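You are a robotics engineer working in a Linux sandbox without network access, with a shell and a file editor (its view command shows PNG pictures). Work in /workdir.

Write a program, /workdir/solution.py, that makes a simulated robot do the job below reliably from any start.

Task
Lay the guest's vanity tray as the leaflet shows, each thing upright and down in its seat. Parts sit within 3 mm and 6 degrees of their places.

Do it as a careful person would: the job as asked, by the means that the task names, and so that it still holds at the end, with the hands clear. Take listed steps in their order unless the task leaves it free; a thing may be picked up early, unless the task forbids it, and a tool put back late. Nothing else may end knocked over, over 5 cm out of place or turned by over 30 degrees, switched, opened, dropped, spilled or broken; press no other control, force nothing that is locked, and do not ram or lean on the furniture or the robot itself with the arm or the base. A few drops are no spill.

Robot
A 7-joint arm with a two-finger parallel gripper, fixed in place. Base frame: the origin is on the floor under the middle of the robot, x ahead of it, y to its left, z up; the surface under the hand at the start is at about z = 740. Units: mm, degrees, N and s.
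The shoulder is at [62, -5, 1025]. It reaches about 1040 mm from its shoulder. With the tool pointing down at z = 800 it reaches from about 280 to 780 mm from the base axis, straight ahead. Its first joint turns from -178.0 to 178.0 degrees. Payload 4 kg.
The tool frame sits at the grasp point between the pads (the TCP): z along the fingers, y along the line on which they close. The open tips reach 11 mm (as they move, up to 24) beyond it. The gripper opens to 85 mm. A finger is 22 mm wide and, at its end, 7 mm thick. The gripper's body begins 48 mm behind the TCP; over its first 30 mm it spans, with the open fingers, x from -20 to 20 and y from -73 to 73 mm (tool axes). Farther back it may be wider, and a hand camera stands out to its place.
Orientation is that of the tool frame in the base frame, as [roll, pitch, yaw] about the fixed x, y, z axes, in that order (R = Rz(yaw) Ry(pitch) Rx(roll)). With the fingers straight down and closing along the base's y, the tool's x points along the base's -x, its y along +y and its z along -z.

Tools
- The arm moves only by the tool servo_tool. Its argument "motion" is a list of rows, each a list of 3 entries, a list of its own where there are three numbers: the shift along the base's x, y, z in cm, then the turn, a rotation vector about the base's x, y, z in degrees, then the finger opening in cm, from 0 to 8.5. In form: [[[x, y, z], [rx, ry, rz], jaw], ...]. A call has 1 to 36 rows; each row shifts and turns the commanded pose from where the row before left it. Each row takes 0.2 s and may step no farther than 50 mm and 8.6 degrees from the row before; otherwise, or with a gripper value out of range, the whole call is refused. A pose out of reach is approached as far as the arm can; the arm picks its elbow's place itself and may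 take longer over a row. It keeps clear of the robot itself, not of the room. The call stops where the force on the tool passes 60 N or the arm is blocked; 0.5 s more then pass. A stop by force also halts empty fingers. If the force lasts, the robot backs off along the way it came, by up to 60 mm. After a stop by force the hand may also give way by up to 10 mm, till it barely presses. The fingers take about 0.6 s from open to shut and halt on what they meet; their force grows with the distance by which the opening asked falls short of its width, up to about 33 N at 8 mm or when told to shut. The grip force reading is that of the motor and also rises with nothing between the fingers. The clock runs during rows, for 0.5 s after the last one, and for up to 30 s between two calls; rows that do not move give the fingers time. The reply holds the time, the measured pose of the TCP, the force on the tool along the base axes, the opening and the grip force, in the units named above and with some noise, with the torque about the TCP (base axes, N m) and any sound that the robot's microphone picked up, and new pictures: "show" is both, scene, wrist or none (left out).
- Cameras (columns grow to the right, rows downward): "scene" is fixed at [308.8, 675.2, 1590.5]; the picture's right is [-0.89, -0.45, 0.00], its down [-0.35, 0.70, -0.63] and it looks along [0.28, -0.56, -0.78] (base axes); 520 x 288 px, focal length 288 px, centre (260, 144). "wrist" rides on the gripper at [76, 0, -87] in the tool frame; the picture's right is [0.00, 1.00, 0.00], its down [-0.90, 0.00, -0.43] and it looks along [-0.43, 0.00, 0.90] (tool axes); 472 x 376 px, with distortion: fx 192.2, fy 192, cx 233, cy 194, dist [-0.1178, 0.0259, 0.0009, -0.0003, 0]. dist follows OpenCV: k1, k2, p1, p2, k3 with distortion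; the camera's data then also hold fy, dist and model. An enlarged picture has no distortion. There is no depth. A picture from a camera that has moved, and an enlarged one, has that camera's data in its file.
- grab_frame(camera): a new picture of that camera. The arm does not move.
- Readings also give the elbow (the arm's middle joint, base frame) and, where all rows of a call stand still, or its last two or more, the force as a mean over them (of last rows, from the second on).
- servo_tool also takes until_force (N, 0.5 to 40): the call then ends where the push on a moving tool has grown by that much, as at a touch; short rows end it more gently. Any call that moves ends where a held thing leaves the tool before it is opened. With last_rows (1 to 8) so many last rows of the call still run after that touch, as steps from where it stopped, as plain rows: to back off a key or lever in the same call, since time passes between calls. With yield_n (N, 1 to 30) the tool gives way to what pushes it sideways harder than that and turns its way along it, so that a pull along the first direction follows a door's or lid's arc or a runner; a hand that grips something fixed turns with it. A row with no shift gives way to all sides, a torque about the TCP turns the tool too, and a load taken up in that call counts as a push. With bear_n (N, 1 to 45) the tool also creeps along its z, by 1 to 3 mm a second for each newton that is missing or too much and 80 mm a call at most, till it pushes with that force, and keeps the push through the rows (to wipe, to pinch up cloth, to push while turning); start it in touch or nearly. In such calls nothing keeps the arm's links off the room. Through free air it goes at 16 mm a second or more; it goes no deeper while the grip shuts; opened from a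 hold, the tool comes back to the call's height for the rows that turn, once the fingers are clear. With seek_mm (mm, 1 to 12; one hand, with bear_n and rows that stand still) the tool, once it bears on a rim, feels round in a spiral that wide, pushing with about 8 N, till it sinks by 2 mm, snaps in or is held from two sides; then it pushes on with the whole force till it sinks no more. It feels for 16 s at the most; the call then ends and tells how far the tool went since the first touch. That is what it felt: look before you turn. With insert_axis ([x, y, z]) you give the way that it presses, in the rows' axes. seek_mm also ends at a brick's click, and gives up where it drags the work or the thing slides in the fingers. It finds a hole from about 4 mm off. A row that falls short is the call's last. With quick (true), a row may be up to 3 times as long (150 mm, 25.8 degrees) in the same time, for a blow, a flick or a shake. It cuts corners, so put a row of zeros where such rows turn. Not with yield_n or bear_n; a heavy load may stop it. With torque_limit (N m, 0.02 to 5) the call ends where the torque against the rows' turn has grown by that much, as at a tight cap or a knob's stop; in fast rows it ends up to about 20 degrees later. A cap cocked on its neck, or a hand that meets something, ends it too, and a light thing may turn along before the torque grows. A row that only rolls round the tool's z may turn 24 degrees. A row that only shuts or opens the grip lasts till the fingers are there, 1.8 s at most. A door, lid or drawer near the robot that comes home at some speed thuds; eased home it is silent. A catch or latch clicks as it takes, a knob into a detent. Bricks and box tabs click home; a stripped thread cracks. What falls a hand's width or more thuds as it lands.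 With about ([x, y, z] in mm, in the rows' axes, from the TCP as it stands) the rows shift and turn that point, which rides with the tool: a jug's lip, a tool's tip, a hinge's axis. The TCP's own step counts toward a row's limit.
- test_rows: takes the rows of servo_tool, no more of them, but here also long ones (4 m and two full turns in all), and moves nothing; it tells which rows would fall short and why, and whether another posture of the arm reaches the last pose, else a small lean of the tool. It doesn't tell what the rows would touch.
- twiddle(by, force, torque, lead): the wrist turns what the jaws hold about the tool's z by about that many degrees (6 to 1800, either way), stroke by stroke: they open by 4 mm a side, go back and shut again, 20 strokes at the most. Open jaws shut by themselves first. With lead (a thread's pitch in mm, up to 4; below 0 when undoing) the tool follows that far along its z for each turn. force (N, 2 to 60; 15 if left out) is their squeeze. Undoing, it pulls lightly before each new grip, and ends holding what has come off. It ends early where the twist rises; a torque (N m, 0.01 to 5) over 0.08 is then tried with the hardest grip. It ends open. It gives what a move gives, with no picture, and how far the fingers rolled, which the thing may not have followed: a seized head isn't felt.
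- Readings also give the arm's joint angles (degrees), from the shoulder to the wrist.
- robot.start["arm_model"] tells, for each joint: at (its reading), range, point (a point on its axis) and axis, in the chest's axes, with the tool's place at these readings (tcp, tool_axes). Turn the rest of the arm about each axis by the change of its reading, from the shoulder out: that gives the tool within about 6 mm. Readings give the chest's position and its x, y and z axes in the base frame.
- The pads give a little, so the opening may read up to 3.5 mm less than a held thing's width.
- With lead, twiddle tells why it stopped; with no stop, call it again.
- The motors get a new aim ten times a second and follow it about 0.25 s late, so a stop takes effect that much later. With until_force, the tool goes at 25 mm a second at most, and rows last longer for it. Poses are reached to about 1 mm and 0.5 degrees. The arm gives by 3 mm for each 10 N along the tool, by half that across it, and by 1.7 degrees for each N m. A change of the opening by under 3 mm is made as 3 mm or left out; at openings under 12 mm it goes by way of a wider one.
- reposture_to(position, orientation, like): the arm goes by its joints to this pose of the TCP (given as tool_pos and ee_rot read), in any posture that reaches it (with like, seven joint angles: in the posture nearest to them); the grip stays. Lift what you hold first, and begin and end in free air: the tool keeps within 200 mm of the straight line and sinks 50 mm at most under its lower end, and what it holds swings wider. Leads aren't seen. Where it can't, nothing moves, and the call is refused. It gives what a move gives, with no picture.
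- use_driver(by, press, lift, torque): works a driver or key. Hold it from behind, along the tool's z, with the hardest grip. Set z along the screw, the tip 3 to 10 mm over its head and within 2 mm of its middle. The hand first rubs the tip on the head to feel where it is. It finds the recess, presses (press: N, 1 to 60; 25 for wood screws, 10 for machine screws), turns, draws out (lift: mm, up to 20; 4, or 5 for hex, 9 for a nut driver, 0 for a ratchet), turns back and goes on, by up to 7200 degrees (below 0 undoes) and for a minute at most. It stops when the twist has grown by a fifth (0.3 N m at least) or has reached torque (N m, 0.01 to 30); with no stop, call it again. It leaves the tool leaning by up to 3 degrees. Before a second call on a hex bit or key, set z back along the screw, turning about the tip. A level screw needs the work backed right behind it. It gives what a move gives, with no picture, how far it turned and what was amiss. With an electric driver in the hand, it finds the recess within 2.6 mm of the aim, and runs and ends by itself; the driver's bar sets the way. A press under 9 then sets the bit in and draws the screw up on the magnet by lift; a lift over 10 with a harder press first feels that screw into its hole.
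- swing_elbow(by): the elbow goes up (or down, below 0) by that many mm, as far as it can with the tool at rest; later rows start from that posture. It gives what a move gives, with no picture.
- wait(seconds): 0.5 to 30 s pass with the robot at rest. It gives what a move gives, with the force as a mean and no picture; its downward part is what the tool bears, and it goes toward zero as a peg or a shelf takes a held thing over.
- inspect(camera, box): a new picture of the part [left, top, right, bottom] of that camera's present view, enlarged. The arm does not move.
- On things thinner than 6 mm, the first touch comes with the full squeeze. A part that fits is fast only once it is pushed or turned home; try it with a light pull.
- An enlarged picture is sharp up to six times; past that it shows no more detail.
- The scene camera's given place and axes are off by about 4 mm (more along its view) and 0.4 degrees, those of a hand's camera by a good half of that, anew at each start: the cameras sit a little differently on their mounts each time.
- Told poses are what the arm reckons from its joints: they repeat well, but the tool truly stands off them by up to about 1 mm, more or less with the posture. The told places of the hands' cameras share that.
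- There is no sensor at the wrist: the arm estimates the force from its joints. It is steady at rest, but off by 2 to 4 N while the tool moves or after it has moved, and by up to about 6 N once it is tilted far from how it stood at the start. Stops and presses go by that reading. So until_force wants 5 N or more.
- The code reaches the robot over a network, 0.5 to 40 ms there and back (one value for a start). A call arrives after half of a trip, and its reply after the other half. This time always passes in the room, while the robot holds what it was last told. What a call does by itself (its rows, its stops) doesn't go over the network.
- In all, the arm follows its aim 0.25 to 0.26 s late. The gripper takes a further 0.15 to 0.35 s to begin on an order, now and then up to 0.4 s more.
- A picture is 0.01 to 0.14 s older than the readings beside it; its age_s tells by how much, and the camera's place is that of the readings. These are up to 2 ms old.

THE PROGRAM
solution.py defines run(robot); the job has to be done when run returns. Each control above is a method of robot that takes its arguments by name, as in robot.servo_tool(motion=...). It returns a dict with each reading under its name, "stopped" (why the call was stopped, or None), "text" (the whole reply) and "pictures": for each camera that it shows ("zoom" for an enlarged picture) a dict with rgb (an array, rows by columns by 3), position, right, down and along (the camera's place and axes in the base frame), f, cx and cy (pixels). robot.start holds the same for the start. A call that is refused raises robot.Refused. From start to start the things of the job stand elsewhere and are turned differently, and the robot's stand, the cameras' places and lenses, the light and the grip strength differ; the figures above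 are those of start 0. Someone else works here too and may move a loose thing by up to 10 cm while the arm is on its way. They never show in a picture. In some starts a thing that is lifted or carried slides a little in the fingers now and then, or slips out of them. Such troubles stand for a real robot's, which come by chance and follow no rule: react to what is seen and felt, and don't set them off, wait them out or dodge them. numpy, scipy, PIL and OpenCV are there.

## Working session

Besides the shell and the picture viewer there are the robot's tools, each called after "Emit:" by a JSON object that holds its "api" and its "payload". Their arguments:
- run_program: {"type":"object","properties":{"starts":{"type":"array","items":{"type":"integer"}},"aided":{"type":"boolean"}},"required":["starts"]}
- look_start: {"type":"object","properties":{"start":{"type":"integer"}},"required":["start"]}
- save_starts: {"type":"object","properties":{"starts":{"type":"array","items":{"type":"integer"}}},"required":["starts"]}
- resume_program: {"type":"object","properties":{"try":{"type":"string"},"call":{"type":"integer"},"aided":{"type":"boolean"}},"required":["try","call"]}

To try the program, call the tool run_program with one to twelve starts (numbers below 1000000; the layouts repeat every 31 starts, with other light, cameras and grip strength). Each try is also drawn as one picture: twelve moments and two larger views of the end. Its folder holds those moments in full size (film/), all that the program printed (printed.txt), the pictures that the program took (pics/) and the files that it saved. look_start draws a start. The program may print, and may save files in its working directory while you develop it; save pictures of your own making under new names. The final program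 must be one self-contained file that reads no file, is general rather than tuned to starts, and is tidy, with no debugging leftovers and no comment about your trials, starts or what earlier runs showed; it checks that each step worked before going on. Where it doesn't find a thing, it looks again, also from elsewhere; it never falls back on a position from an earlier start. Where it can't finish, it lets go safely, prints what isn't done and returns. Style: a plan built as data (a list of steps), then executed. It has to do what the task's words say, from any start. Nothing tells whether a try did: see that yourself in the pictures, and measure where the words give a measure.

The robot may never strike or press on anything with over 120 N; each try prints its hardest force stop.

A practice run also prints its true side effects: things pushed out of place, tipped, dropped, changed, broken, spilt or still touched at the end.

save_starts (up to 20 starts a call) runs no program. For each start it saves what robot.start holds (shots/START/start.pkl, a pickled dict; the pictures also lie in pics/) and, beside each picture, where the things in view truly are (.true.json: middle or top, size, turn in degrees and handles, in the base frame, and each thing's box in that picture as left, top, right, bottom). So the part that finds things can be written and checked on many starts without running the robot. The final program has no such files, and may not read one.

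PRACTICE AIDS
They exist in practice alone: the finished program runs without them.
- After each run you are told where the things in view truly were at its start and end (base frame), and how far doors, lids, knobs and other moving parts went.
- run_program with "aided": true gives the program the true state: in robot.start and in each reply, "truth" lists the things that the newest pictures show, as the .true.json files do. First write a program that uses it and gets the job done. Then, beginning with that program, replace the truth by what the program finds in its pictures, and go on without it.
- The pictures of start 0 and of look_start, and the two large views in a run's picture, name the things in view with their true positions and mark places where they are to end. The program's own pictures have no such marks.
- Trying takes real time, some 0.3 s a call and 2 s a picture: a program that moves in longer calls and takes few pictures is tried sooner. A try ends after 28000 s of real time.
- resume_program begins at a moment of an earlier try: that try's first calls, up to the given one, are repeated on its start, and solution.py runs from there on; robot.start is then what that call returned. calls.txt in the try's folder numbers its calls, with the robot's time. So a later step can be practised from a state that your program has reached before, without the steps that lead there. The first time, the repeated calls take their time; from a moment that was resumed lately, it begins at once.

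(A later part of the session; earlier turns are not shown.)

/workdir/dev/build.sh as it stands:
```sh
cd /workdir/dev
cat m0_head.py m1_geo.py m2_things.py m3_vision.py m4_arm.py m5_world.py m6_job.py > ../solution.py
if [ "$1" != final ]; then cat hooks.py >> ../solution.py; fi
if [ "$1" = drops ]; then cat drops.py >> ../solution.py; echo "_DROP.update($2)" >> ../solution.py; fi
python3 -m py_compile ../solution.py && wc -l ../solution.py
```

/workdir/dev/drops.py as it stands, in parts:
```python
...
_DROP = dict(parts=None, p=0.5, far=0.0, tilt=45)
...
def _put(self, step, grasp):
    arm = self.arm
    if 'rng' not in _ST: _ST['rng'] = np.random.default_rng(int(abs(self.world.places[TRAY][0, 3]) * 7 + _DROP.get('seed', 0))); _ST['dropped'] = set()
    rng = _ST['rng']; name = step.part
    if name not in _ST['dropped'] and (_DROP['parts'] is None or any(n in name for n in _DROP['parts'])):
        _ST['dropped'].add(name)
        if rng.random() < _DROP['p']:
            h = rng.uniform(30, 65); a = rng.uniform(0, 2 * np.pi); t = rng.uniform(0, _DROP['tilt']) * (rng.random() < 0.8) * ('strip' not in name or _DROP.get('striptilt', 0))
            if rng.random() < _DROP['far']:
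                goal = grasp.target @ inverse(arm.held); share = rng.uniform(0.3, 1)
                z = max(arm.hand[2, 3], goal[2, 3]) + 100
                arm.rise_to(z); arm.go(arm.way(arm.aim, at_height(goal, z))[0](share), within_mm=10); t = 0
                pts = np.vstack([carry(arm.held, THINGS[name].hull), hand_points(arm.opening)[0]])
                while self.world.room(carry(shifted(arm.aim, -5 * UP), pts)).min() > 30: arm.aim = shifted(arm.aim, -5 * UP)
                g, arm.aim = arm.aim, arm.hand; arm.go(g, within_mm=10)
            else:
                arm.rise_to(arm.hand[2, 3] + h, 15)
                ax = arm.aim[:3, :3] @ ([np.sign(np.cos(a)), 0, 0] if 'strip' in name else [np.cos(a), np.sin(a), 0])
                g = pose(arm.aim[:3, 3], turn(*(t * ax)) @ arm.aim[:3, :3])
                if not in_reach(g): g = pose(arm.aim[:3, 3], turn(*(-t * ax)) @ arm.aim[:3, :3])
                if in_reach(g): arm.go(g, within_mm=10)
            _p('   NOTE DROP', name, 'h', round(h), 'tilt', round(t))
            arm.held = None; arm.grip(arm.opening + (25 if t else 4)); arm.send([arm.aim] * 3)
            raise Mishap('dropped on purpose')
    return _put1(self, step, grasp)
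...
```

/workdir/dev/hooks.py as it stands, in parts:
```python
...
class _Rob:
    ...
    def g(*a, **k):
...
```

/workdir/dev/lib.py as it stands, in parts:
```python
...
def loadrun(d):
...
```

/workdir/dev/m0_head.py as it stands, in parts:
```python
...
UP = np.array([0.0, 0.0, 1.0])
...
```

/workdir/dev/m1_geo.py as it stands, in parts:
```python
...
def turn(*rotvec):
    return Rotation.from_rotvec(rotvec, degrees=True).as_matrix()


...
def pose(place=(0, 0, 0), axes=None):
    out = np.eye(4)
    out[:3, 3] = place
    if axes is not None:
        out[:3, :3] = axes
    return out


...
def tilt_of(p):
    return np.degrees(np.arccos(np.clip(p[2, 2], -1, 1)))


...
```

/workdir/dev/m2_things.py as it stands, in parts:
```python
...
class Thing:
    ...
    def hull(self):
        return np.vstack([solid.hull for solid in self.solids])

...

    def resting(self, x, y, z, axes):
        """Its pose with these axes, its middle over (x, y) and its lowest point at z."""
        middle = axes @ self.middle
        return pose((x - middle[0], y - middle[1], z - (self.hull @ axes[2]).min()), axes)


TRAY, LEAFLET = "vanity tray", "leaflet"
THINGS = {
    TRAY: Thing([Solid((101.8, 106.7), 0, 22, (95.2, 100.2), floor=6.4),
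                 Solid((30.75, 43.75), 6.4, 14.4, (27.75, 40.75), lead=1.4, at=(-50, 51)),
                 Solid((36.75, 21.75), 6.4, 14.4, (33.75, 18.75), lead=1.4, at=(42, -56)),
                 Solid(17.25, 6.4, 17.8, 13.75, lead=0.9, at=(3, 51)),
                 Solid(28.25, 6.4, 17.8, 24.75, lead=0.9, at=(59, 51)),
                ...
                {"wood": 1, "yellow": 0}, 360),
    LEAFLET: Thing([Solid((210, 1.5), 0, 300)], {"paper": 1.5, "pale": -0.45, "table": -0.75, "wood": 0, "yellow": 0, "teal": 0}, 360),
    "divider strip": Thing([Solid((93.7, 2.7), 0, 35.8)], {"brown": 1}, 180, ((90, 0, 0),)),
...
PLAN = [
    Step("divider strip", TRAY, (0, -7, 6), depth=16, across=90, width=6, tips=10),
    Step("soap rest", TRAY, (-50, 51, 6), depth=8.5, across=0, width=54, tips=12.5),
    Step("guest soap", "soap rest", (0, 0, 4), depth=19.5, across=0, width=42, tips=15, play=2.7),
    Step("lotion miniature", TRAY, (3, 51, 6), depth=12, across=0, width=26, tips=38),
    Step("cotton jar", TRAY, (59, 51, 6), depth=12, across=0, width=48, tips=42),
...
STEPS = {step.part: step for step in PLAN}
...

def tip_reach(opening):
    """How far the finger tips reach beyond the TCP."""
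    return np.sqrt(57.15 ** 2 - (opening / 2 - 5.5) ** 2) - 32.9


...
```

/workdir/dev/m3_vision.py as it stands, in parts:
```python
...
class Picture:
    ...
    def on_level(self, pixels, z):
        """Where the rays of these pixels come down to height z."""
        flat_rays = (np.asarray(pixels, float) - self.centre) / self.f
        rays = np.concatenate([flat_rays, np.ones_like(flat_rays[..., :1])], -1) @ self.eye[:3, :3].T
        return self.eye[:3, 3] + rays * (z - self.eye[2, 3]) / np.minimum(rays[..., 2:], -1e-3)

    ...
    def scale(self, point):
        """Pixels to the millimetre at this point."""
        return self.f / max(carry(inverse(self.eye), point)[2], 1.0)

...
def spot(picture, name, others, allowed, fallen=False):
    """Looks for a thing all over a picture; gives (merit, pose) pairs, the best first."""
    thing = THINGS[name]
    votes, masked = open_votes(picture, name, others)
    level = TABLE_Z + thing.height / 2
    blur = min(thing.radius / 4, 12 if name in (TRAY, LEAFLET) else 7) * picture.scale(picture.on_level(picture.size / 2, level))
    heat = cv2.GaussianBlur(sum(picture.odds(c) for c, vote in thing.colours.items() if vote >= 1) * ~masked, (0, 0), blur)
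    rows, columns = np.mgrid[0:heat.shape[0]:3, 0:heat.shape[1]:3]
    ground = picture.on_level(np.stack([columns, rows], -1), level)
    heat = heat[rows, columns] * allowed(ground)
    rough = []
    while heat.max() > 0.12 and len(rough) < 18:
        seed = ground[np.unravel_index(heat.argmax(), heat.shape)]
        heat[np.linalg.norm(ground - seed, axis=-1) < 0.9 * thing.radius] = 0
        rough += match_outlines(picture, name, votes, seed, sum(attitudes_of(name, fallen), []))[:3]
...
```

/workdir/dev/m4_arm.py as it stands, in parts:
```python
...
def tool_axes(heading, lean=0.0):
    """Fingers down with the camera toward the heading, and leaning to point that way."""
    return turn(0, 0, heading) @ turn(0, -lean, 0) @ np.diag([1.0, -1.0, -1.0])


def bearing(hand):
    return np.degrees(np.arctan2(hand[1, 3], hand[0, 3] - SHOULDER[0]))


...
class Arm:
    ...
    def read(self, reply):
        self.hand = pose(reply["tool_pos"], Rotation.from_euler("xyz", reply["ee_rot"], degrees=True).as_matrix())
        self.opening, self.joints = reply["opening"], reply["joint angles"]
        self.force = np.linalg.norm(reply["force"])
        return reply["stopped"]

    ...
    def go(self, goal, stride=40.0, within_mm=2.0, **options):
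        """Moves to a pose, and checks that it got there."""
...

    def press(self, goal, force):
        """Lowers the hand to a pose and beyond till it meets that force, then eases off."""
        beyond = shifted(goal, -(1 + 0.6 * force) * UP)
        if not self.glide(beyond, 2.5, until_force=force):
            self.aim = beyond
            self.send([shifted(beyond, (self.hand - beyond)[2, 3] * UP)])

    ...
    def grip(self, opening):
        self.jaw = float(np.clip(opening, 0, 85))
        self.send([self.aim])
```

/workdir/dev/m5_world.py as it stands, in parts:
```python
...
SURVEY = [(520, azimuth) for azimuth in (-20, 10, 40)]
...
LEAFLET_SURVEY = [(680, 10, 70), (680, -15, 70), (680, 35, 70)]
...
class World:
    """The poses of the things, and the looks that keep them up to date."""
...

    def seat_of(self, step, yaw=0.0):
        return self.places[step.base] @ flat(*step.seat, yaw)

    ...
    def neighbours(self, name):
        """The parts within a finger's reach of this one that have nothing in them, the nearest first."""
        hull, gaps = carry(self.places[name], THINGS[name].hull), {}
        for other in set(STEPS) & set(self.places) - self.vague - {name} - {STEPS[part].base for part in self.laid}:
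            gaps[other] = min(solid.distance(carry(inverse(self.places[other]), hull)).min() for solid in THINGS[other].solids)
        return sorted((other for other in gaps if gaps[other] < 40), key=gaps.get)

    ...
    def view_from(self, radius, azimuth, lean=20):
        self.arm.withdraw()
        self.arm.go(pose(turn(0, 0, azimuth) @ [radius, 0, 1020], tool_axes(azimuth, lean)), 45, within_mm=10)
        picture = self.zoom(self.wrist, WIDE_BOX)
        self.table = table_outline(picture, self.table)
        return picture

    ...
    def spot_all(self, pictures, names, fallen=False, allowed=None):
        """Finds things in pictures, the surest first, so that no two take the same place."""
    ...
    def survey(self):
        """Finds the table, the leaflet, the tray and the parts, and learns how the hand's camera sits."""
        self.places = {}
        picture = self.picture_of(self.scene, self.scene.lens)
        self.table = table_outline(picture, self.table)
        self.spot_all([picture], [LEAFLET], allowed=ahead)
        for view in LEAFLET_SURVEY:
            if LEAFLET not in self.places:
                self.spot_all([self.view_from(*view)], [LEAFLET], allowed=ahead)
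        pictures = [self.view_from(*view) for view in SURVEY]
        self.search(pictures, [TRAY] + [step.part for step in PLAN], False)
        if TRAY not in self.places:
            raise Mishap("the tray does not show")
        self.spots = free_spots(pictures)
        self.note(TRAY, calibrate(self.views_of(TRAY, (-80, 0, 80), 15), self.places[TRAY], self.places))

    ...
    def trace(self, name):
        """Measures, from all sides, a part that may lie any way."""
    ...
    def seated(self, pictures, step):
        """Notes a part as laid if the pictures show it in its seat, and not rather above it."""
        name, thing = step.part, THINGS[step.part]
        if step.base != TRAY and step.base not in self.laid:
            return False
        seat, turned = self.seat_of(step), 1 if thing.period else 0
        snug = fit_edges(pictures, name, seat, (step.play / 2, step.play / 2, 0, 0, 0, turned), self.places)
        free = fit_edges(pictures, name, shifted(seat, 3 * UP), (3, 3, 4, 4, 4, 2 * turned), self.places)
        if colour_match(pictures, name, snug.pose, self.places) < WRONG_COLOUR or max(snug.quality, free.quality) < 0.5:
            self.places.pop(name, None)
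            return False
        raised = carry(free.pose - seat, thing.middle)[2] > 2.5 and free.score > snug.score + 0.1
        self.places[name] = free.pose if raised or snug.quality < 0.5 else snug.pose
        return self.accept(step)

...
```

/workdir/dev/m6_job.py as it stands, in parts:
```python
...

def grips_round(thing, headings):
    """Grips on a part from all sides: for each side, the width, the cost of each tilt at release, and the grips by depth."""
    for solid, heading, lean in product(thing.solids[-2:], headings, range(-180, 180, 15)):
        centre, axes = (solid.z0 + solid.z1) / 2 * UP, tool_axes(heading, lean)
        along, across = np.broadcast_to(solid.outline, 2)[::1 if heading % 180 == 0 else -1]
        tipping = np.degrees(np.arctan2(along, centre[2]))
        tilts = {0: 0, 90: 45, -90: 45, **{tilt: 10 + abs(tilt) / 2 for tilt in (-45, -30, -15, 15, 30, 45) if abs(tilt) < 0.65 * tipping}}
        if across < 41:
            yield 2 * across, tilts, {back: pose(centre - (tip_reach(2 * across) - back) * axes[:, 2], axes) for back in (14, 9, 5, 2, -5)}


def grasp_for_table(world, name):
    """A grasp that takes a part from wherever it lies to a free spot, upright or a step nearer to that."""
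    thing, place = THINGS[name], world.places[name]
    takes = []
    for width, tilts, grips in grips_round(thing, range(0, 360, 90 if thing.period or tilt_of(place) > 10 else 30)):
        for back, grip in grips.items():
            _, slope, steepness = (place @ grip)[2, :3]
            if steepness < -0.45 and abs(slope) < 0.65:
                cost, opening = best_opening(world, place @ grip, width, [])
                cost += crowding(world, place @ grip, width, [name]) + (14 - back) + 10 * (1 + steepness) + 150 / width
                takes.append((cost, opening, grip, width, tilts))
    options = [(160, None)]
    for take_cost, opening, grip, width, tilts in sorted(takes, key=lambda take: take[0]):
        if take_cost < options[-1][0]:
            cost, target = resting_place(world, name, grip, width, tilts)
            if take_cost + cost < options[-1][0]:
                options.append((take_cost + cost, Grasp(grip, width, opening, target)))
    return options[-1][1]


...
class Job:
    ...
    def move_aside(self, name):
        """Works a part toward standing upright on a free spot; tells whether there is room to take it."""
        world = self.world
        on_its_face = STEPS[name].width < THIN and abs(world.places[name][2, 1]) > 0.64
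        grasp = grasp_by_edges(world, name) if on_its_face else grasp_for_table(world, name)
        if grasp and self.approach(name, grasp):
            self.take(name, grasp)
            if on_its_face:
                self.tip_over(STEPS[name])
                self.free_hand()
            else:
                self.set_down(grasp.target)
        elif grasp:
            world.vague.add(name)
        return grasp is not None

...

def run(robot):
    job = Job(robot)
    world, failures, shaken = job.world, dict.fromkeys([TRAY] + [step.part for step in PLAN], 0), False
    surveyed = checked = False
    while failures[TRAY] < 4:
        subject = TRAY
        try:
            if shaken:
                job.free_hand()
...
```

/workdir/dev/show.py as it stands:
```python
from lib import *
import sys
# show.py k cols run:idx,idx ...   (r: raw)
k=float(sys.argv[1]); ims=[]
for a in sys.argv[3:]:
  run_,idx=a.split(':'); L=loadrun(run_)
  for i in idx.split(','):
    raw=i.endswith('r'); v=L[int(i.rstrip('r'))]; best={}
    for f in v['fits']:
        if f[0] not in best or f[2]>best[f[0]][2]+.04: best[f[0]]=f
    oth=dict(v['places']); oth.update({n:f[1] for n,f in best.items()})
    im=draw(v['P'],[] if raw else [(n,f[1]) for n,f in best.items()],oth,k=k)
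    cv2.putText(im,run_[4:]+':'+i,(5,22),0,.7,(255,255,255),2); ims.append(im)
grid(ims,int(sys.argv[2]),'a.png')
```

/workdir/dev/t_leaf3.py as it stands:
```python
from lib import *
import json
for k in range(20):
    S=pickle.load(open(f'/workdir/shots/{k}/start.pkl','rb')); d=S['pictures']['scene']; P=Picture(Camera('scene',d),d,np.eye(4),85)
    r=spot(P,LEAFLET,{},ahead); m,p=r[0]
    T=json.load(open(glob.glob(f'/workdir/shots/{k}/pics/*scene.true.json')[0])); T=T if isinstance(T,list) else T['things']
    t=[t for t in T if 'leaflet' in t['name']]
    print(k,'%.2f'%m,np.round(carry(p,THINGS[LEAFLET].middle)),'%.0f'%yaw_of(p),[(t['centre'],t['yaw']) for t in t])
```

View /workdir/v/a.png

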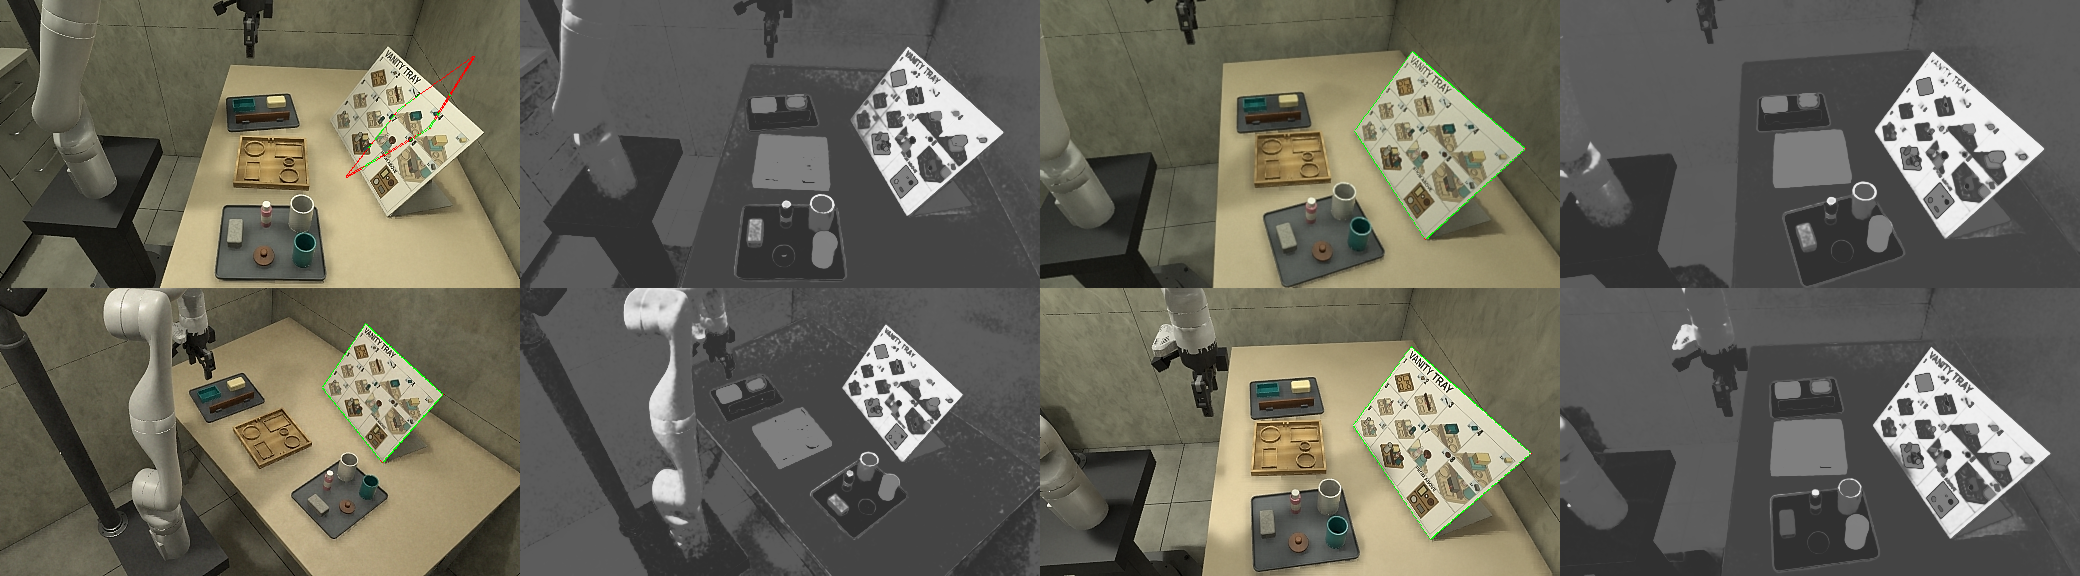

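```bash
cd /workdir/dev; python3 - <<'E'
s=open('m2_things.py').read()
s=s.replace('{"paper": 1.5, "pale": -0.45, "table": -0.75, "wood": 0, "yellow": 0, "teal": 0}','{"paper": 1, "pale": -0.3}')
open('m2_things.py','w').write(s)
s=open('m3_vision.py').read()
s=s.replace('''    blur = min(thing.radius / 4, 12 if name in (TRAY, LEAFLET) else 7) * picture.scale(picture.on_level(picture.size / 2, level))
''','''    scale = picture.scale(picture.on_level(picture.size / 2, level))
    if name == LEAFLET:     # its print counts as paper
        votes = cv2.morphologyEx(votes, cv2.MORPH_CLOSE, np.ones((int(35 * scale) * 2 + 1,) * 2))
    blur = min(thing.radius / 4, 12 if name in (TRAY, LEAFLET) else 7) * scale
''')
open('m3_vision.py','w').write(s)
E
python3 t_leaf3.py | cut -c1-40 | paste - - 
```

```text
0 1.85 [911. 118. 878.] -104 []	1 1.89 [933. 233. 879.] -84 []
2 1.75 [897.  27. 876.] -104 []	3 1.86 [962. 110. 873.] -98 []
4 1.77 [882. -10. 868.] -89 []	5 1.89 [923. 136. 874.] -96 []
6 1.82 [907. -31. 878.] -109 [([931.0, -	7 1.82 [929.  83. 882.] -74 []
8 1.78 [899. 270. 876.] -106 [([915.0, 2	9 1.74 [890. 255. 884.] -97 []
10 1.78 [934. 149. 880.] -93 []	11 1.81 [957.  50. 879.] -97 []
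12 1.71 [869. 175. 877.] -73 []	13 1.83 [1037.   68.  870.] -70 []
14 1.54 [915.  26. 878.] -81 []	15 1.81 [ 1.044e+03 -1.000e+00  8.790e+0
16 1.78 [909.  98. 872.] -92 []	17 1.77 [979.  52. 867.] -105 []
18 1.82 [958. 199. 876.] -81 []	19 1.69 [940.  30. 879.] -78 []
```

```bash
cd /workdir/dev; python3 - <<'E'
s=open('m5_world.py').read()
s=s.replace('''        self.spot_all([picture], [LEAFLET], allowed=ahead)
        for view in LEAFLET_SURVEY:
            if LEAFLET not in self.places:
                self.spot_all([self.view_from(*view)], [LEAFLET], allowed=ahead)
        pictures = [self.view_from(*view) for view in SURVEY]
''','''        self.spot_all([picture], [LEAFLET], allowed=ahead)
        pictures = [self.view_from(*view) for view in SURVEY]
        for view in LEAFLET_SURVEY:
            if LEAFLET not in self.places:
                self.spot_all([self.view_from(*view)], [LEAFLET], allowed=ahead)
''')
s=s.replace('''    def seat_of(self''','''    def has_seat(self, step):
        """Whether what a part goes into is in its place."""
        return step.base == TRAY or step.base in self.laid

    def seat_of(self''')
s=s.replace("        if step.base != TRAY and step.base not in self.laid:\n","        if not self.has_seat(step):\n")
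open('m5_world.py','w').write(s)

s=open('m6_job.py').read()
a=s.index('def run(robot)')
s=s[:a].rstrip('\n')+'''

    def attempt(self, action, *arguments):
        """Runs an action, and tells whether it went without a mishap."""
        try:
            action(*arguments)
        except (Mishap, self.arm.robot.Refused) as mishap:
            print(f"Trouble: {mishap}.")
            return False
        return True

    def afresh(self, action):
        """Runs an action with the hand free, a few times if need be; tells whether it worked."""
        return any(self.attempt(self.free_hand) and self.attempt(action) for _ in range(5))


def run(robot):
    job = Job(robot)
    world, tries = job.world, dict.fromkeys(STEPS, 7)
    ready, checked = job.afresh(world.survey), False
    while ready:
        due = [step for step in PLAN if step.part not in world.laid and world.has_seat(step) and tries[step.part]]
        if due:
            tries[due[0].part] -= 1
            worked = job.attempt(job.lay, due[0])
        elif not checked:
            worked = job.attempt(world.review, [step for step in PLAN if step.part in world.laid])
        else:
            break
        ready, checked = worked or job.afresh(world.take_stock), not due
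    job.afresh(job.arm.park)
    undone = [step.part for step in PLAN if step.part not in world.laid]
    print(f"Not laid: {', '.join(undone)}." if undone else "The tray is laid.")
'''
open('m6_job.py','w').write(s)

s=open('m4_arm.py').read()
s=s.replace('''    def press(self''','''    def park(self):
        """Takes the hand well clear of the table."""
        heading = bearing(self.hand)
        self.go(pose(turn(0, 0, heading) @ [500, 0, 1020], tool_axes(heading)), within_mm=10)

    def press(self''')
open('m4_arm.py','w').write(s)

s=open('drops.py').read()
s+='''
_sa0 = World.spot_all
def _sa(self, pictures, names, *a, **k):
    if _DROP.get('noleaf') and pictures[0].camera.name == 'scene': return
    return _sa0(self, pictures, names, *a, **k)
World.spot_all = _sa
'''
s=s.replace("t = rng.uniform(0, _DROP['tilt']) * (rng.random() < 0.8)","t = rng.uniform(_DROP.get('least', 0), _DROP['tilt']) * (rng.random() < 0.8 or 'least' in _DROP)")
open('drops.py','w').write(s)
E
bash build.sh drops "p=1,parts=['jar','cup','lotion'],least=25,tilt=50,noleaf=1,seed=1"
```

```text
1669 ../solution.py
```

Emit:
{"api": "run_program", "payload": {"starts": [5,7,9,10], "aided": true}}

```text
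start 5: the program ran to its end; ended at 865 s after 462 calls; force stops 0; side effects: none; picture: runs/017_start5/film.png
truly, at the start (base frame, mm): vanity tray middle [605.0, 103.0, 751.0], turned -74.0 degrees; divider strip middle [573.0, 298.0, 762.0], turned 178.0 degrees; soap rest middle [517.0, 390.0, 756.0], turned -92.0 degrees; guest soap middle [637.0, 386.0, 760.0], turned -92.0 degrees; lotion miniature middle [569.0, -168.0, 785.0], turned -79.0 degrees; cotton jar middle [671.0, -244.0, 780.0], turned -79.0 degrees; jar stopper middle [583.0, -262.0, 759.0], turned -79.0 degrees; pumice stone middle [503.0, -219.0, 758.0], turned -79.0 degrees; rinsing cup middle [653.0, -152.0, 786.0], turned -79.0 degrees; jar parts tray middle [588.0, -213.0, 746.0], turned -79.0 degrees
truly, at the end (base frame, mm): vanity tray middle [606.0, 103.0, 751.0], turned -74.0 degrees; divider strip middle [599.0, 101.0, 764.0], turned 106.0 degrees; soap rest middle [642.0, 165.0, 758.0], turned -75.0 degrees; guest soap middle [642.0, 165.0, 766.0], turned -75.0 degrees; lotion miniature middle [656.0, 114.0, 787.0], turned 130.0 degrees; cotton jar middle [659.0, -148.0, 768.0], turned 138.0 degrees; jar stopper middle [583.0, -262.0, 759.0], turned -79.0 degrees; pumice stone middle [563.0, 47.0, 760.0], turned -75.0 degrees; rinsing cup middle [538.0, 136.0, 788.0], turned 85.0 degrees; jar parts tray middle [588.0, -213.0, 746.0], turned -79.0 degrees; soap parts tray middle [575.0, 353.0, 748.0], turned -92.0 degrees
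Trouble: dropped on purpose.
Trouble: dropped on purpose.
Trouble: the fingers did not close on the rinsing cup.
Trouble: there is no room to take the cotton jar.
Trouble: there is no room to take the cotton jar.
Trouble: there is no room to take the cotton jar.
Trouble: there is no room to take the cotton jar.
Trouble: there is no room to take the cotton jar.
Trouble: dropped on purpose.
Not laid: cotton jar, jar stopper.

start 7: the program ran to its end; ended at 789 s after 424 calls; force stops 0; side effects: none; picture: runs/017_start7/film.png
truly, at the start (base frame, mm): vanity tray middle [585.0, 190.0, 751.0], turned -92.0 degrees; divider strip middle [588.0, 374.0, 762.0], turned -177.0 degrees; soap rest middle [524.0, 460.0, 756.0], turned -87.0 degrees; guest soap middle [643.0, 467.0, 760.0], turned -87.0 degrees; lotion miniature middle [593.0, -28.0, 785.0], turned -87.0 degrees; cotton jar middle [684.0, -117.0, 780.0], turned -87.0 degrees; jar stopper middle [594.0, -123.0, 759.0], turned -87.0 degrees; pumice stone middle [521.0, -70.0, 758.0], turned -87.0 degrees; rinsing cup middle [678.0, -23.0, 786.0], turned -87.0 degrees; jar parts tray middle [606.0, -75.0, 746.0], turned -87.0 degrees
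truly, at the end (base frame, mm): vanity tray middle [586.0, 190.0, 751.0], turned -92.0 degrees; divider strip middle [579.0, 190.0, 764.0], turned -92.0 degrees; soap rest middle [639.0, 238.0, 758.0], turned -92.0 degrees; guest soap middle [639.0, 238.0, 766.0], turned -92.0 degrees; lotion miniature middle [637.0, 185.0, 787.0], turned -177.0 degrees; cotton jar middle [634.0, 130.0, 782.0], turned -19.0 degrees; jar stopper middle [635.0, 130.0, 825.0], turned -27.0 degrees; pumice stone middle [528.0, 150.0, 760.0], turned 88.0 degrees; rinsing cup middle [532.0, 242.0, 788.0], turned -49.0 degrees; soap parts tray middle [585.0, 429.0, 748.0], turned -87.0 degrees; jar parts tray middle [606.0, -75.0, 746.0], turned -87.0 degrees
Trouble: dropped on purpose.
Trouble: dropped on purpose.
Trouble: dropped on purpose.
Trouble: dropped on purpose.
The tray is laid.

start 9: the program ran to its end; ended at 756 s after 416 calls; force stops 0; side effects: none; picture: runs/017_start9/film.png
truly, at the start (base frame, mm): vanity tray middle [608.0, 221.0, 751.0], turned -99.0 degrees; divider strip middle [578.0, 463.0, 762.0], turned -174.0 degrees; soap rest middle [509.0, 547.0, 756.0], turned -84.0 degrees; guest soap middle [629.0, 559.0, 760.0], turned -84.0 degrees; lotion miniature middle [611.0, -5.0, 785.0], turned -106.0 degrees; cotton jar middle [668.0, -118.0, 780.0], turned -106.0 degrees; jar stopper middle [581.0, -94.0, 759.0], turned -106.0 degrees; pumice stone middle [529.0, -21.0, 758.0], turned -106.0 degrees; rinsing cup middle [693.0, -28.0, 786.0], turned -106.0 degrees; soap parts tray middle [573.0, 518.0, 748.0], turned -84.0 degrees
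truly, at the end (base frame, mm): vanity tray middle [609.0, 222.0, 751.0], turned -99.0 degrees; divider strip middle [602.0, 224.0, 764.0], turned -99.0 degrees; soap rest middle [667.0, 263.0, 758.0], turned -98.0 degrees; guest soap middle [668.0, 264.0, 766.0], turned -99.0 degrees; lotion miniature middle [659.0, 212.0, 787.0], turned -41.0 degrees; cotton jar middle [651.0, 156.0, 782.0], turned -59.0 degrees; jar stopper middle [652.0, 156.0, 825.0], turned -69.0 degrees; pumice stone middle [548.0, 189.0, 760.0], turned -98.0 degrees; rinsing cup middle [561.0, 280.0, 788.0], turned -15.0 degrees; jar parts tray middle [608.0, -54.0, 746.0], turned -105.0 degrees; soap parts tray middle [573.0, 518.0, 748.0], turned -84.0 degrees
Trouble: dropped on purpose.
Trouble: dropped on purpose.
Trouble: dropped on purpose.
Trouble: dropped on purpose.
The tray is laid.

start 10: the program ran to its end; ended at 913 s after 490 calls; force stops 0; side effects: none; picture: runs/017_start10/film.png
truly, at the start (base frame, mm): vanity tray middle [610.0, 130.0, 751.0], turned -92.0 degrees; divider strip middle [568.0, 333.0, 762.0], turned 171.0 degrees; soap rest middle [524.0, 432.0, 756.0], turned -99.0 degrees; guest soap middle [642.0, 412.0, 760.0], turned -99.0 degrees; lotion miniature middle [585.0, -92.0, 785.0], turned -99.0 degrees; cotton jar middle [654.0, -198.0, 780.0], turned -99.0 degrees; jar stopper middle [566.0, -184.0, 759.0], turned -99.0 degrees; pumice stone middle [505.0, -116.0, 758.0], turned -99.0 degrees; rinsing cup middle [669.0, -105.0, 786.0], turned -99.0 degrees; jar parts tray middle [588.0, -140.0, 746.0], turned -99.0 degrees
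truly, at the end (base frame, mm): vanity tray middle [610.0, 129.0, 751.0], turned -92.0 degrees; divider strip middle [603.0, 131.0, 764.0], turned -93.0 degrees; soap rest middle [663.0, 177.0, 758.0], turned -93.0 degrees; guest soap middle [664.0, 177.0, 766.0], turned -93.0 degrees; lotion miniature middle [662.0, 124.0, 787.0], turned -162.0 degrees; cotton jar middle [659.0, 68.0, 782.0], turned -17.0 degrees; jar stopper middle [659.0, 67.0, 825.0], turned -1.0 degrees; pumice stone middle [553.0, 90.0, 760.0], turned 88.0 degrees; rinsing cup middle [556.0, 182.0, 788.0], turned -117.0 degrees; jar parts tray middle [588.0, -140.0, 746.0], turned -99.0 degrees; soap parts tray middle [578.0, 387.0, 748.0], turned -99.0 degrees
Trouble: dropped on purpose.
Trouble: dropped on purpose.
Trouble: dropped on purpose.
Trouble: dropped on purpose.
The tray is laid.
```

```bash
cd /workdir; for k in 5 7 9 10; do echo == $k; grep -e "spot leaflet" -e MOVED -e STOP -e MISHAP -e NOTE runs/017_start$k/dbg.txt | grep -v "seated false" | sed 's/\[[0-9.]*, [0-9.]*\] was/was/; s/\.0//g; s/^ *//' | cut -c1-110 | head -40; done
```

```text
== 5
spot leaflet 1.26 [852.6, 35.4, 744.5] yaw -96.7 tilt 29.5
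NOTE reposture
NOTE DROP lotion miniature h 64 tilt 47
MOVED lotion miniature [542, -175, 757] yaw -91 tilt 90 was [582, -160, 856]
MOVED lotion miniature [542, -172, 757] yaw -89 tilt 91 was [542, -175, 757]
MISHAP lay dropped on purpose
NOTE lean -90 opening 50.2 target [602.9, 399.2, 756.7] yaw -53.7 tilt 90
NOTE lean -60 opening 43 target [570, 375, 744] yaw -143.7 tilt 0
MOVED lotion miniature [570, 377, 757] yaw -51 tilt 91 was [570, 375, 757]
NOTE DROP cotton jar h 50 tilt 30
MOVED cotton jar [698, -175, 776] yaw -87 tilt 75 was [678, -232, 835]
MISHAP lay dropped on purpose
NOTE no grasp
NOTE move_aside false cotton jar
NOTE lean 0 opening 80 target [570, 375, 744] yaw 66.3 tilt 0
MISHAP take the fingers did not close on the rinsing cup
NOTE no grasp
NOTE move_aside false cotton jar
MISHAP lay there is no room to take the cotton jar
NOTE no grasp
NOTE move_aside false cotton jar
MISHAP lay there is no room to take the cotton jar
NOTE no grasp
NOTE move_aside false cotton jar
MISHAP lay there is no room to take the cotton jar
NOTE reposture
NOTE no grasp
NOTE move_aside false cotton jar
MISHAP lay there is no room to take the cotton jar
NOTE no grasp
NOTE move_aside false cotton jar
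MISHAP lay there is no room to take the cotton jar
MOVED cotton jar [669, -151, 772] yaw 147 tilt 83 was [698, -175, 776]
MOVED cotton jar [650, -138, 768] yaw 138 tilt 90 was [669, -151, 772]
NOTE DROP rinsing cup h 57 tilt 37
MOVED cotton jar [659, -148, 768] yaw 138 tilt 90 was [650, -138, 768]
MOVED rinsing cup [580, -78, 774] yaw -148 tilt 100 was [650, -134, 850]
MISHAP lay dropped on purpose
NOTE lean 60 opening 80 target [525, -195, 744] yaw 22.2 tilt 0
NOTE reposture
== 7
spot leaflet 1.87 [853.5, 66.1, 745] yaw -74.3 tilt 29.5
NOTE reposture
NOTE DROP lotion miniature h 50 tilt 28
MOVED lotion miniature [558, -18, 757] yaw -83 tilt 90 was [600, -22, 838]
MISHAP lay dropped on purpose
NOTE lean -90 opening 50.2 target [580.2, 472.4, 756.7] yaw -47.8 tilt 90
NOTE lean -45 opening 50.2 target [550, 445, 744] yaw -137.8 tilt 0
NOTE DROP cotton jar h 33 tilt 35
MOVED cotton jar [704, -97, 780] yaw -91 tilt 0 was [694, -107, 818]
MISHAP lay dropped on purpose
NOTE DROP jar stopper h 40 tilt 45
MOVED jar stopper [667, -96, 759] yaw -66 tilt 138 was [611, -120, 807]
MISHAP lay dropped on purpose
NOTE reposture
NOTE no grasp
NOTE move_aside false jar stopper
NOTE lean 0 opening 80 target [570, -250, 740] yaw -26.1 tilt 0
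NOTE lean 135 opening 72.8 target [559.9, 434.1, 768.2] yaw -137.8 tilt 90
MOVED jar stopper [571, 415, 759] yaw 5 tilt 0 was [549, 446, 768]
NOTE DROP rinsing cup h 41 tilt 31
MOVED rinsing cup [582, -234, 783] yaw -106 tilt 0 was [581, -239, 828]
MISHAP lay dropped on purpose
== 9
spot leaflet 1.80 [818.4, 262.6, 746.3] yaw -96 tilt 29.5
NOTE reposture
MOVED soap rest [534, 564, 756] yaw -85 tilt 0 was [509, 547, 756]
NOTE approach false soap rest
NOTE DROP lotion miniature h 43 tilt 26
MOVED lotion miniature [601, 23, 757] yaw 49 tilt 90 was [618, -11, 830]
MISHAP lay dropped on purpose
NOTE lean -60 opening 43 target [515, -275, 740] yaw 148.9 tilt 0
NOTE DROP cotton jar h 38 tilt 33
MOVED cotton jar [677, -147, 780] yaw -109 tilt 0 was [671, -133, 822]
MISHAP lay dropped on purpose
NOTE DROP jar stopper h 60 tilt 28
MOVED jar stopper [605, -102, 759] yaw -105 tilt 0 was [593, -99, 822]
MISHAP lay dropped on purpose
NOTE DROP rinsing cup h 65 tilt 33
MOVED rinsing cup [810, -49, 768] yaw -110 tilt 90 was [708, -19, 856]
MOVED rinsing cup [809, -53, 768] yaw -110 tilt 90 was [810, -49, 768]
MISHAP lay dropped on purpose
STOP short , approached as far as the arm can: row 14 (row 14: joint 4 at its end (1 is at the shoulder); shor
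NOTE lean 105 opening 80 target [619.2, -12.9, 771.8] yaw -5.7 tilt 90
NOTE reposture
MOVED rinsing cup [612, -54, 772] yaw 175 tilt 90 was [616, -54, 772]
NOTE lean 45 opening 80 target [615, -55, 744] yaw 84.3 tilt 0
NOTE reposture
== 10
spot leaflet 1.74 [855.4, 155.5, 737] yaw -92.4 tilt 29.5
NOTE reposture
NOTE approach false divider strip
NOTE DROP lotion miniature h 59 tilt 47
MOVED lotion miniature [577, -91, 757] yaw -127 tilt 90 was [598, -103, 852]
MISHAP lay dropped on purpose
NOTE reposture
NOTE lean -45 opening 38.2 target [575, 405, 744] yaw -141.8 tilt 0
MOVED cotton jar [645, -169, 780] yaw -98 tilt 0 was [654, -198, 780]
NOTE approach false cotton jar
MOVED rinsing cup [670, -100, 789] yaw -97 tilt 7 was [669, -105, 786]
NOTE DROP cotton jar h 31 tilt 47
MOVED cotton jar [680, -166, 780] yaw -119 tilt 0 was [663, -160, 820]
MISHAP lay dropped on purpose
NOTE DROP jar stopper h 57 tilt 44
MOVED jar stopper [660, -171, 759] yaw -119 tilt 137 was [581, -176, 823]
MISHAP lay dropped on purpose
NOTE no grasp
NOTE move_aside false jar stopper
NOTE lean 0 opening 80 target [585, -135, 744] yaw -44.4 tilt 0
NOTE lean -135 opening 72.8 target [584.1, 393.4, 768.2] yaw -141.8 tilt 90
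MOVED jar stopper [565, 419, 759] yaw -128 tilt 137 was [574, 406, 768]
NOTE lean -90 opening 72.8 target [586.6, 414.1, 768.2] yaw -51.8 tilt 90
MOVED jar stopper [562, 394, 759] yaw -38 tilt 137 was [575, 404, 768]
NOTE lean -90 opening 72.8 target [586.6, 414.1, 768.2] yaw -51.8 tilt 90
MOVED jar stopper [547, 399, 759] yaw -51 tilt 138 was [575, 405, 768]
NOTE lean -90 opening 72.8 target [586.6, 414.1, 768.2] yaw -51.8 tilt 90
MOVED jar stopper [605, 429, 759] yaw 31 tilt 0 was [577, 405, 768]
NOTE no grasp
NOTE lean 15 opening 85 target [445, -285, 740] yaw 53.5 tilt 0
NOTE DROP rinsing cup h 31 tilt 41
MOVED rinsing cup [582, -177, 788] yaw -144 tilt 3 was [584, -156, 826]
MISHAP lay dropped on purpose
```

```bash
cd /workdir; grep -n -B16 -A3 "fingers did not close" runs/017_start5/dbg.txt | cut -c1-170; grep -n -A22 "^trace cotton" runs/017_start5/dbg.txt | grep -e pic | head -6; grep -B3 "no grasp" runs/017_start5/dbg.txt | head -8 | cut -c1-170
```

```text
524-   NOTE no grasp
525-   NOTE move_aside false cotton jar
526-move_aside rinsing cup
527-grasp_for_table rinsing cup
528-   NOTE lean 0 opening 80 target [570.0, 375.0, 744.0] yaw 66.3 tilt 0.0
529-approach rinsing cup
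530-  #214 t=392 15 [651.5, -152.1, 904.9] [179.9, -0.1, -30.0] F [1.9, 0.4, -0.2] op 80.2 J-22,49,-18,59,14,73,-23  
531-  #215 pic 73
532-      fit rinsing cup (5, 5, 0, 0, 0, 0) q=0.86/0.57 [652.2, -152.0, 745.7] yaw 0.0 tilt 0.0 by [1.1, -0.5, 0.0]
533-      fit rinsing cup (3, 3, 0, 0, 0, 0) q=0.92/0.69 [651.8, -151.7, 744.0] yaw 0.0 tilt 0.0 by [-0.4, 0.3, 0.0]
534-  #216 t=394 3 [652.6, -151.4, 848.7] [179.8, 0.0, -29.8] F [-0.6, 1.1, 1.1] op 80.2 J-22,52,-16,63,14,66,-24  
535-  #217 pic 74
536-      fit rinsing cup (5, 5, 0, 0, 0, 0) q=0.84/0.59 [651.9, -151.4, 744.0] yaw 0.0 tilt 0.0 by [0.1, 0.3, 0.0]
537-  #218 t=398 14 until=8 [652.6, -151.8, 791.3] [179.8, 0.0, -29.9] F [0.2, 1.2, 0.2] op 80.2 J-22,56,-17,66,16,59,-25  
538-take rinsing cup
539-  #219 t=399 1 [652.2, -152.8, 792.3] [179.8, -0.1, -29.9] F [-1.1, -0.8, 2.1] op 62.6 J-22,56,-17,66,16,59,-25  
540:MISHAP take the fingers did not close on the rinsing cup
541-free_hand
542-  #220 t=400 1 [651.8, -151.6, 790.8] [179.8, -0.1, -29.9] F [0.4, 1.6, -1.5] op 73.1 J-22,56,-17,66,16,59,-26  
543-  #221 t=402 7 [652.3, -151.6, 905.1] [179.9, -0.2, -29.9] F [0.2, 1.0, -3.5] op 73.1 J-22,49,-17,59,14,73,-23  
495-  #203 pic 67
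497-  #205 pic 68
499-  #207 pic 69
501-  #209 pic 70
613-  #247 pic 87
615-  #249 pic 88
      fit cotton jar (1, 1, 1, 0, 0, 1) q=0.64/0.40 [715.6, -146.0, 784.9] yaw 147.5 tilt 104.7 by [-0.2, -0.1, -0.3]
move_aside cotton jar
grasp_for_table cotton jar
   NOTE no grasp
--
lay cotton jar
move_aside cotton jar
grasp_for_table cotton jar
```

```bash
cd /workdir/dev; python3 show.py 1 3 017_start5:67,68,69,70,73,74
```

```text
(no output)
```

View /workdir/v/a.png

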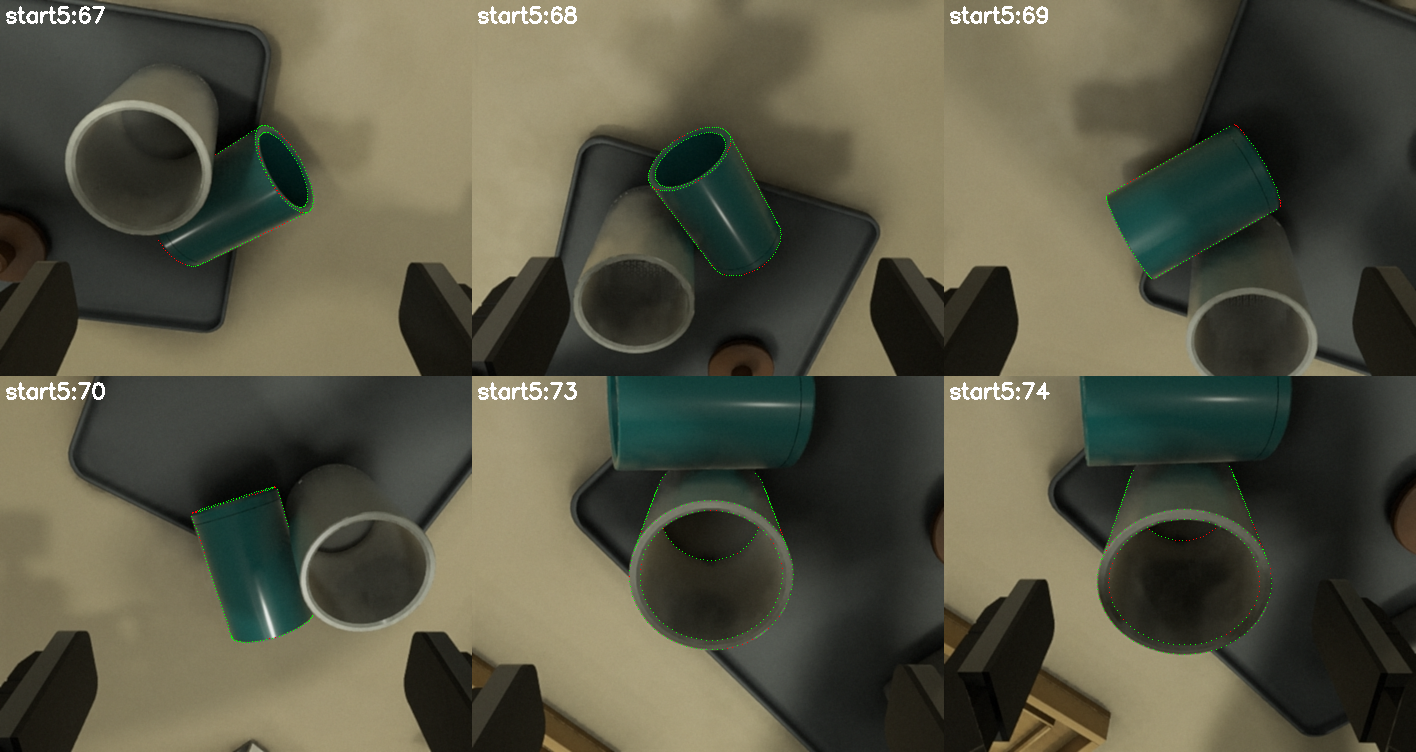

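```bash
cd /workdir/dev; python3 - <<'E'
s=open('m6_job.py').read()
a=s.index('def grips_round'); b=s.index('def grasp_for_table')
s=s[:a]+'''def grips_round(thing, headings):
    """Grips on a part from all sides: for each side, the width, the cost of each tilt at release, and the grips by depth."""
    for solid, heading in product(thing.solids[-2:], headings):
        centre, width = (solid.z0 + solid.z1) / 2 * UP, 2 * np.broadcast_to(solid.outline, 2)[int(heading % 180 == 0)]
        steady = [tilt for tilt in (15, 30, 45, 60) if tilt < 0.75 * thing.tipping(heading)]
        tilts = {0: 0, 90: 45, -90: 45, **{side * tilt: 10 + tilt / 2 for tilt in steady for side in (1, -1)}}
        for lean in range(-180, 180, 15) if width < 82 else ():
            axes = tool_axes(heading, lean)
            body = (thing.hull - centre) @ axes
            behind = -body[(np.abs(body[:, 0]) < 20) & (np.abs(body[:, 1]) > width / 2 - 5), 2].min(initial=0)
            yield width, tilts, {back: pose(centre - (tip_reach(width) - back) * axes[:, 2], axes)
                                 for back in (14, 9, 5, 2, -5) if behind + back < FINGER_LENGTH}


'''+s[b:]
s=s.replace('''        world = self.world
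        on_its_face''','''        world = self.world
        if name in world.vague:
            world.trace(name)
        on_its_face''')
open('m6_job.py','w').write(s)
s=open('m2_things.py').read()
s=s.replace('''    def resting(self''','''    def tipping(self, heading):
        """The tilt toward a heading beyond which it falls over."""
        spread = (self.hull - self.hull.mean(0)) @ turn(0, 0, heading)
        heights = [-(spread @ turn(0, tilt, 0)[2]).min() for tilt in range(0, 180, 2)]
        return 2 * np.argmax(np.diff(heights) < -0.05)

    def resting(self''')
s=s.replace('''def tip_reach''','''FINGER_LENGTH = 46.0    # farther back from the tips, the links are in the way


def tip_reach''')
open('m2_things.py','w').write(s)
s=open('m5_world.py').read()
s=s.replace("set(STEPS) & set(self.places) - self.vague - {name}","set(STEPS) & set(self.places) - {name}")
open('m5_world.py','w').write(s)
E
cat > t_g.py <<'E'
from lib import *
for n,t in THINGS.items():
    if n in STEPS: print(n,t.tipping(0),t.tipping(90))
L=loadrun('017_start10')
class A: pass
def world_at(v):
    w=World.__new__(World); w.places=dict(v['places']); w.laid=dict(v['laid']); w.vague=set(); w.bumps=[]; w.spots=v['spots']; w.table=v['table']; return w
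for v in L:
    if v['stack'][-2:]==['move_aside','approach'] and 'stopper' in v['fits'][0][0]:
        w=world_at(v); t=time.time(); g=grasp_for_table(w,'jar stopper'); p=w.places['jar stopper']
        print(v['n'],round(tilt_of(p)),g and (round(np.degrees(np.arctan2(g.grip[2,0],-g.grip[2,2]))),round(tilt_of(g.target)),round(180-tilt_of(p@g.grip)),round(180-tilt_of(g.target@g.grip)),g.width),round(time.time()-t,1))
E
python3 t_g.py
```

```text
divider strip 80 14
soap rest 70 76
guest soap 56 66
lotion miniature 16 16
cotton jar 36 36
jar stopper 88 88
pumice stone 70 56
rinsing cup 34 34
269 135 (-135, 90, 0, 45, np.float64(48.8)) 0.5
271 135 (-135, 90, 0, 45, np.float64(48.8)) 0.5
291 135 (-90, 45, 45, 45, np.float64(48.8)) 3.4
293 135 (-90, 45, 45, 45, np.float64(48.8)) 3.4
312 135 (-90, 45, 45, 45, np.float64(48.8)) 1.2
314 135 (-90, 45, 45, 45, np.float64(48.8)) 1.2
333 135 (-90, 45, 45, 45, np.float64(48.8)) 3.4
335 135 (-90, 45, 45, 45, np.float64(48.8)) 3.5
```

```bash
cd /workdir/dev; bash build.sh drops "p=1,parts=['strip','rest','stopper'],far=1,seed=2"
```

```text
1683 ../solution.py
```

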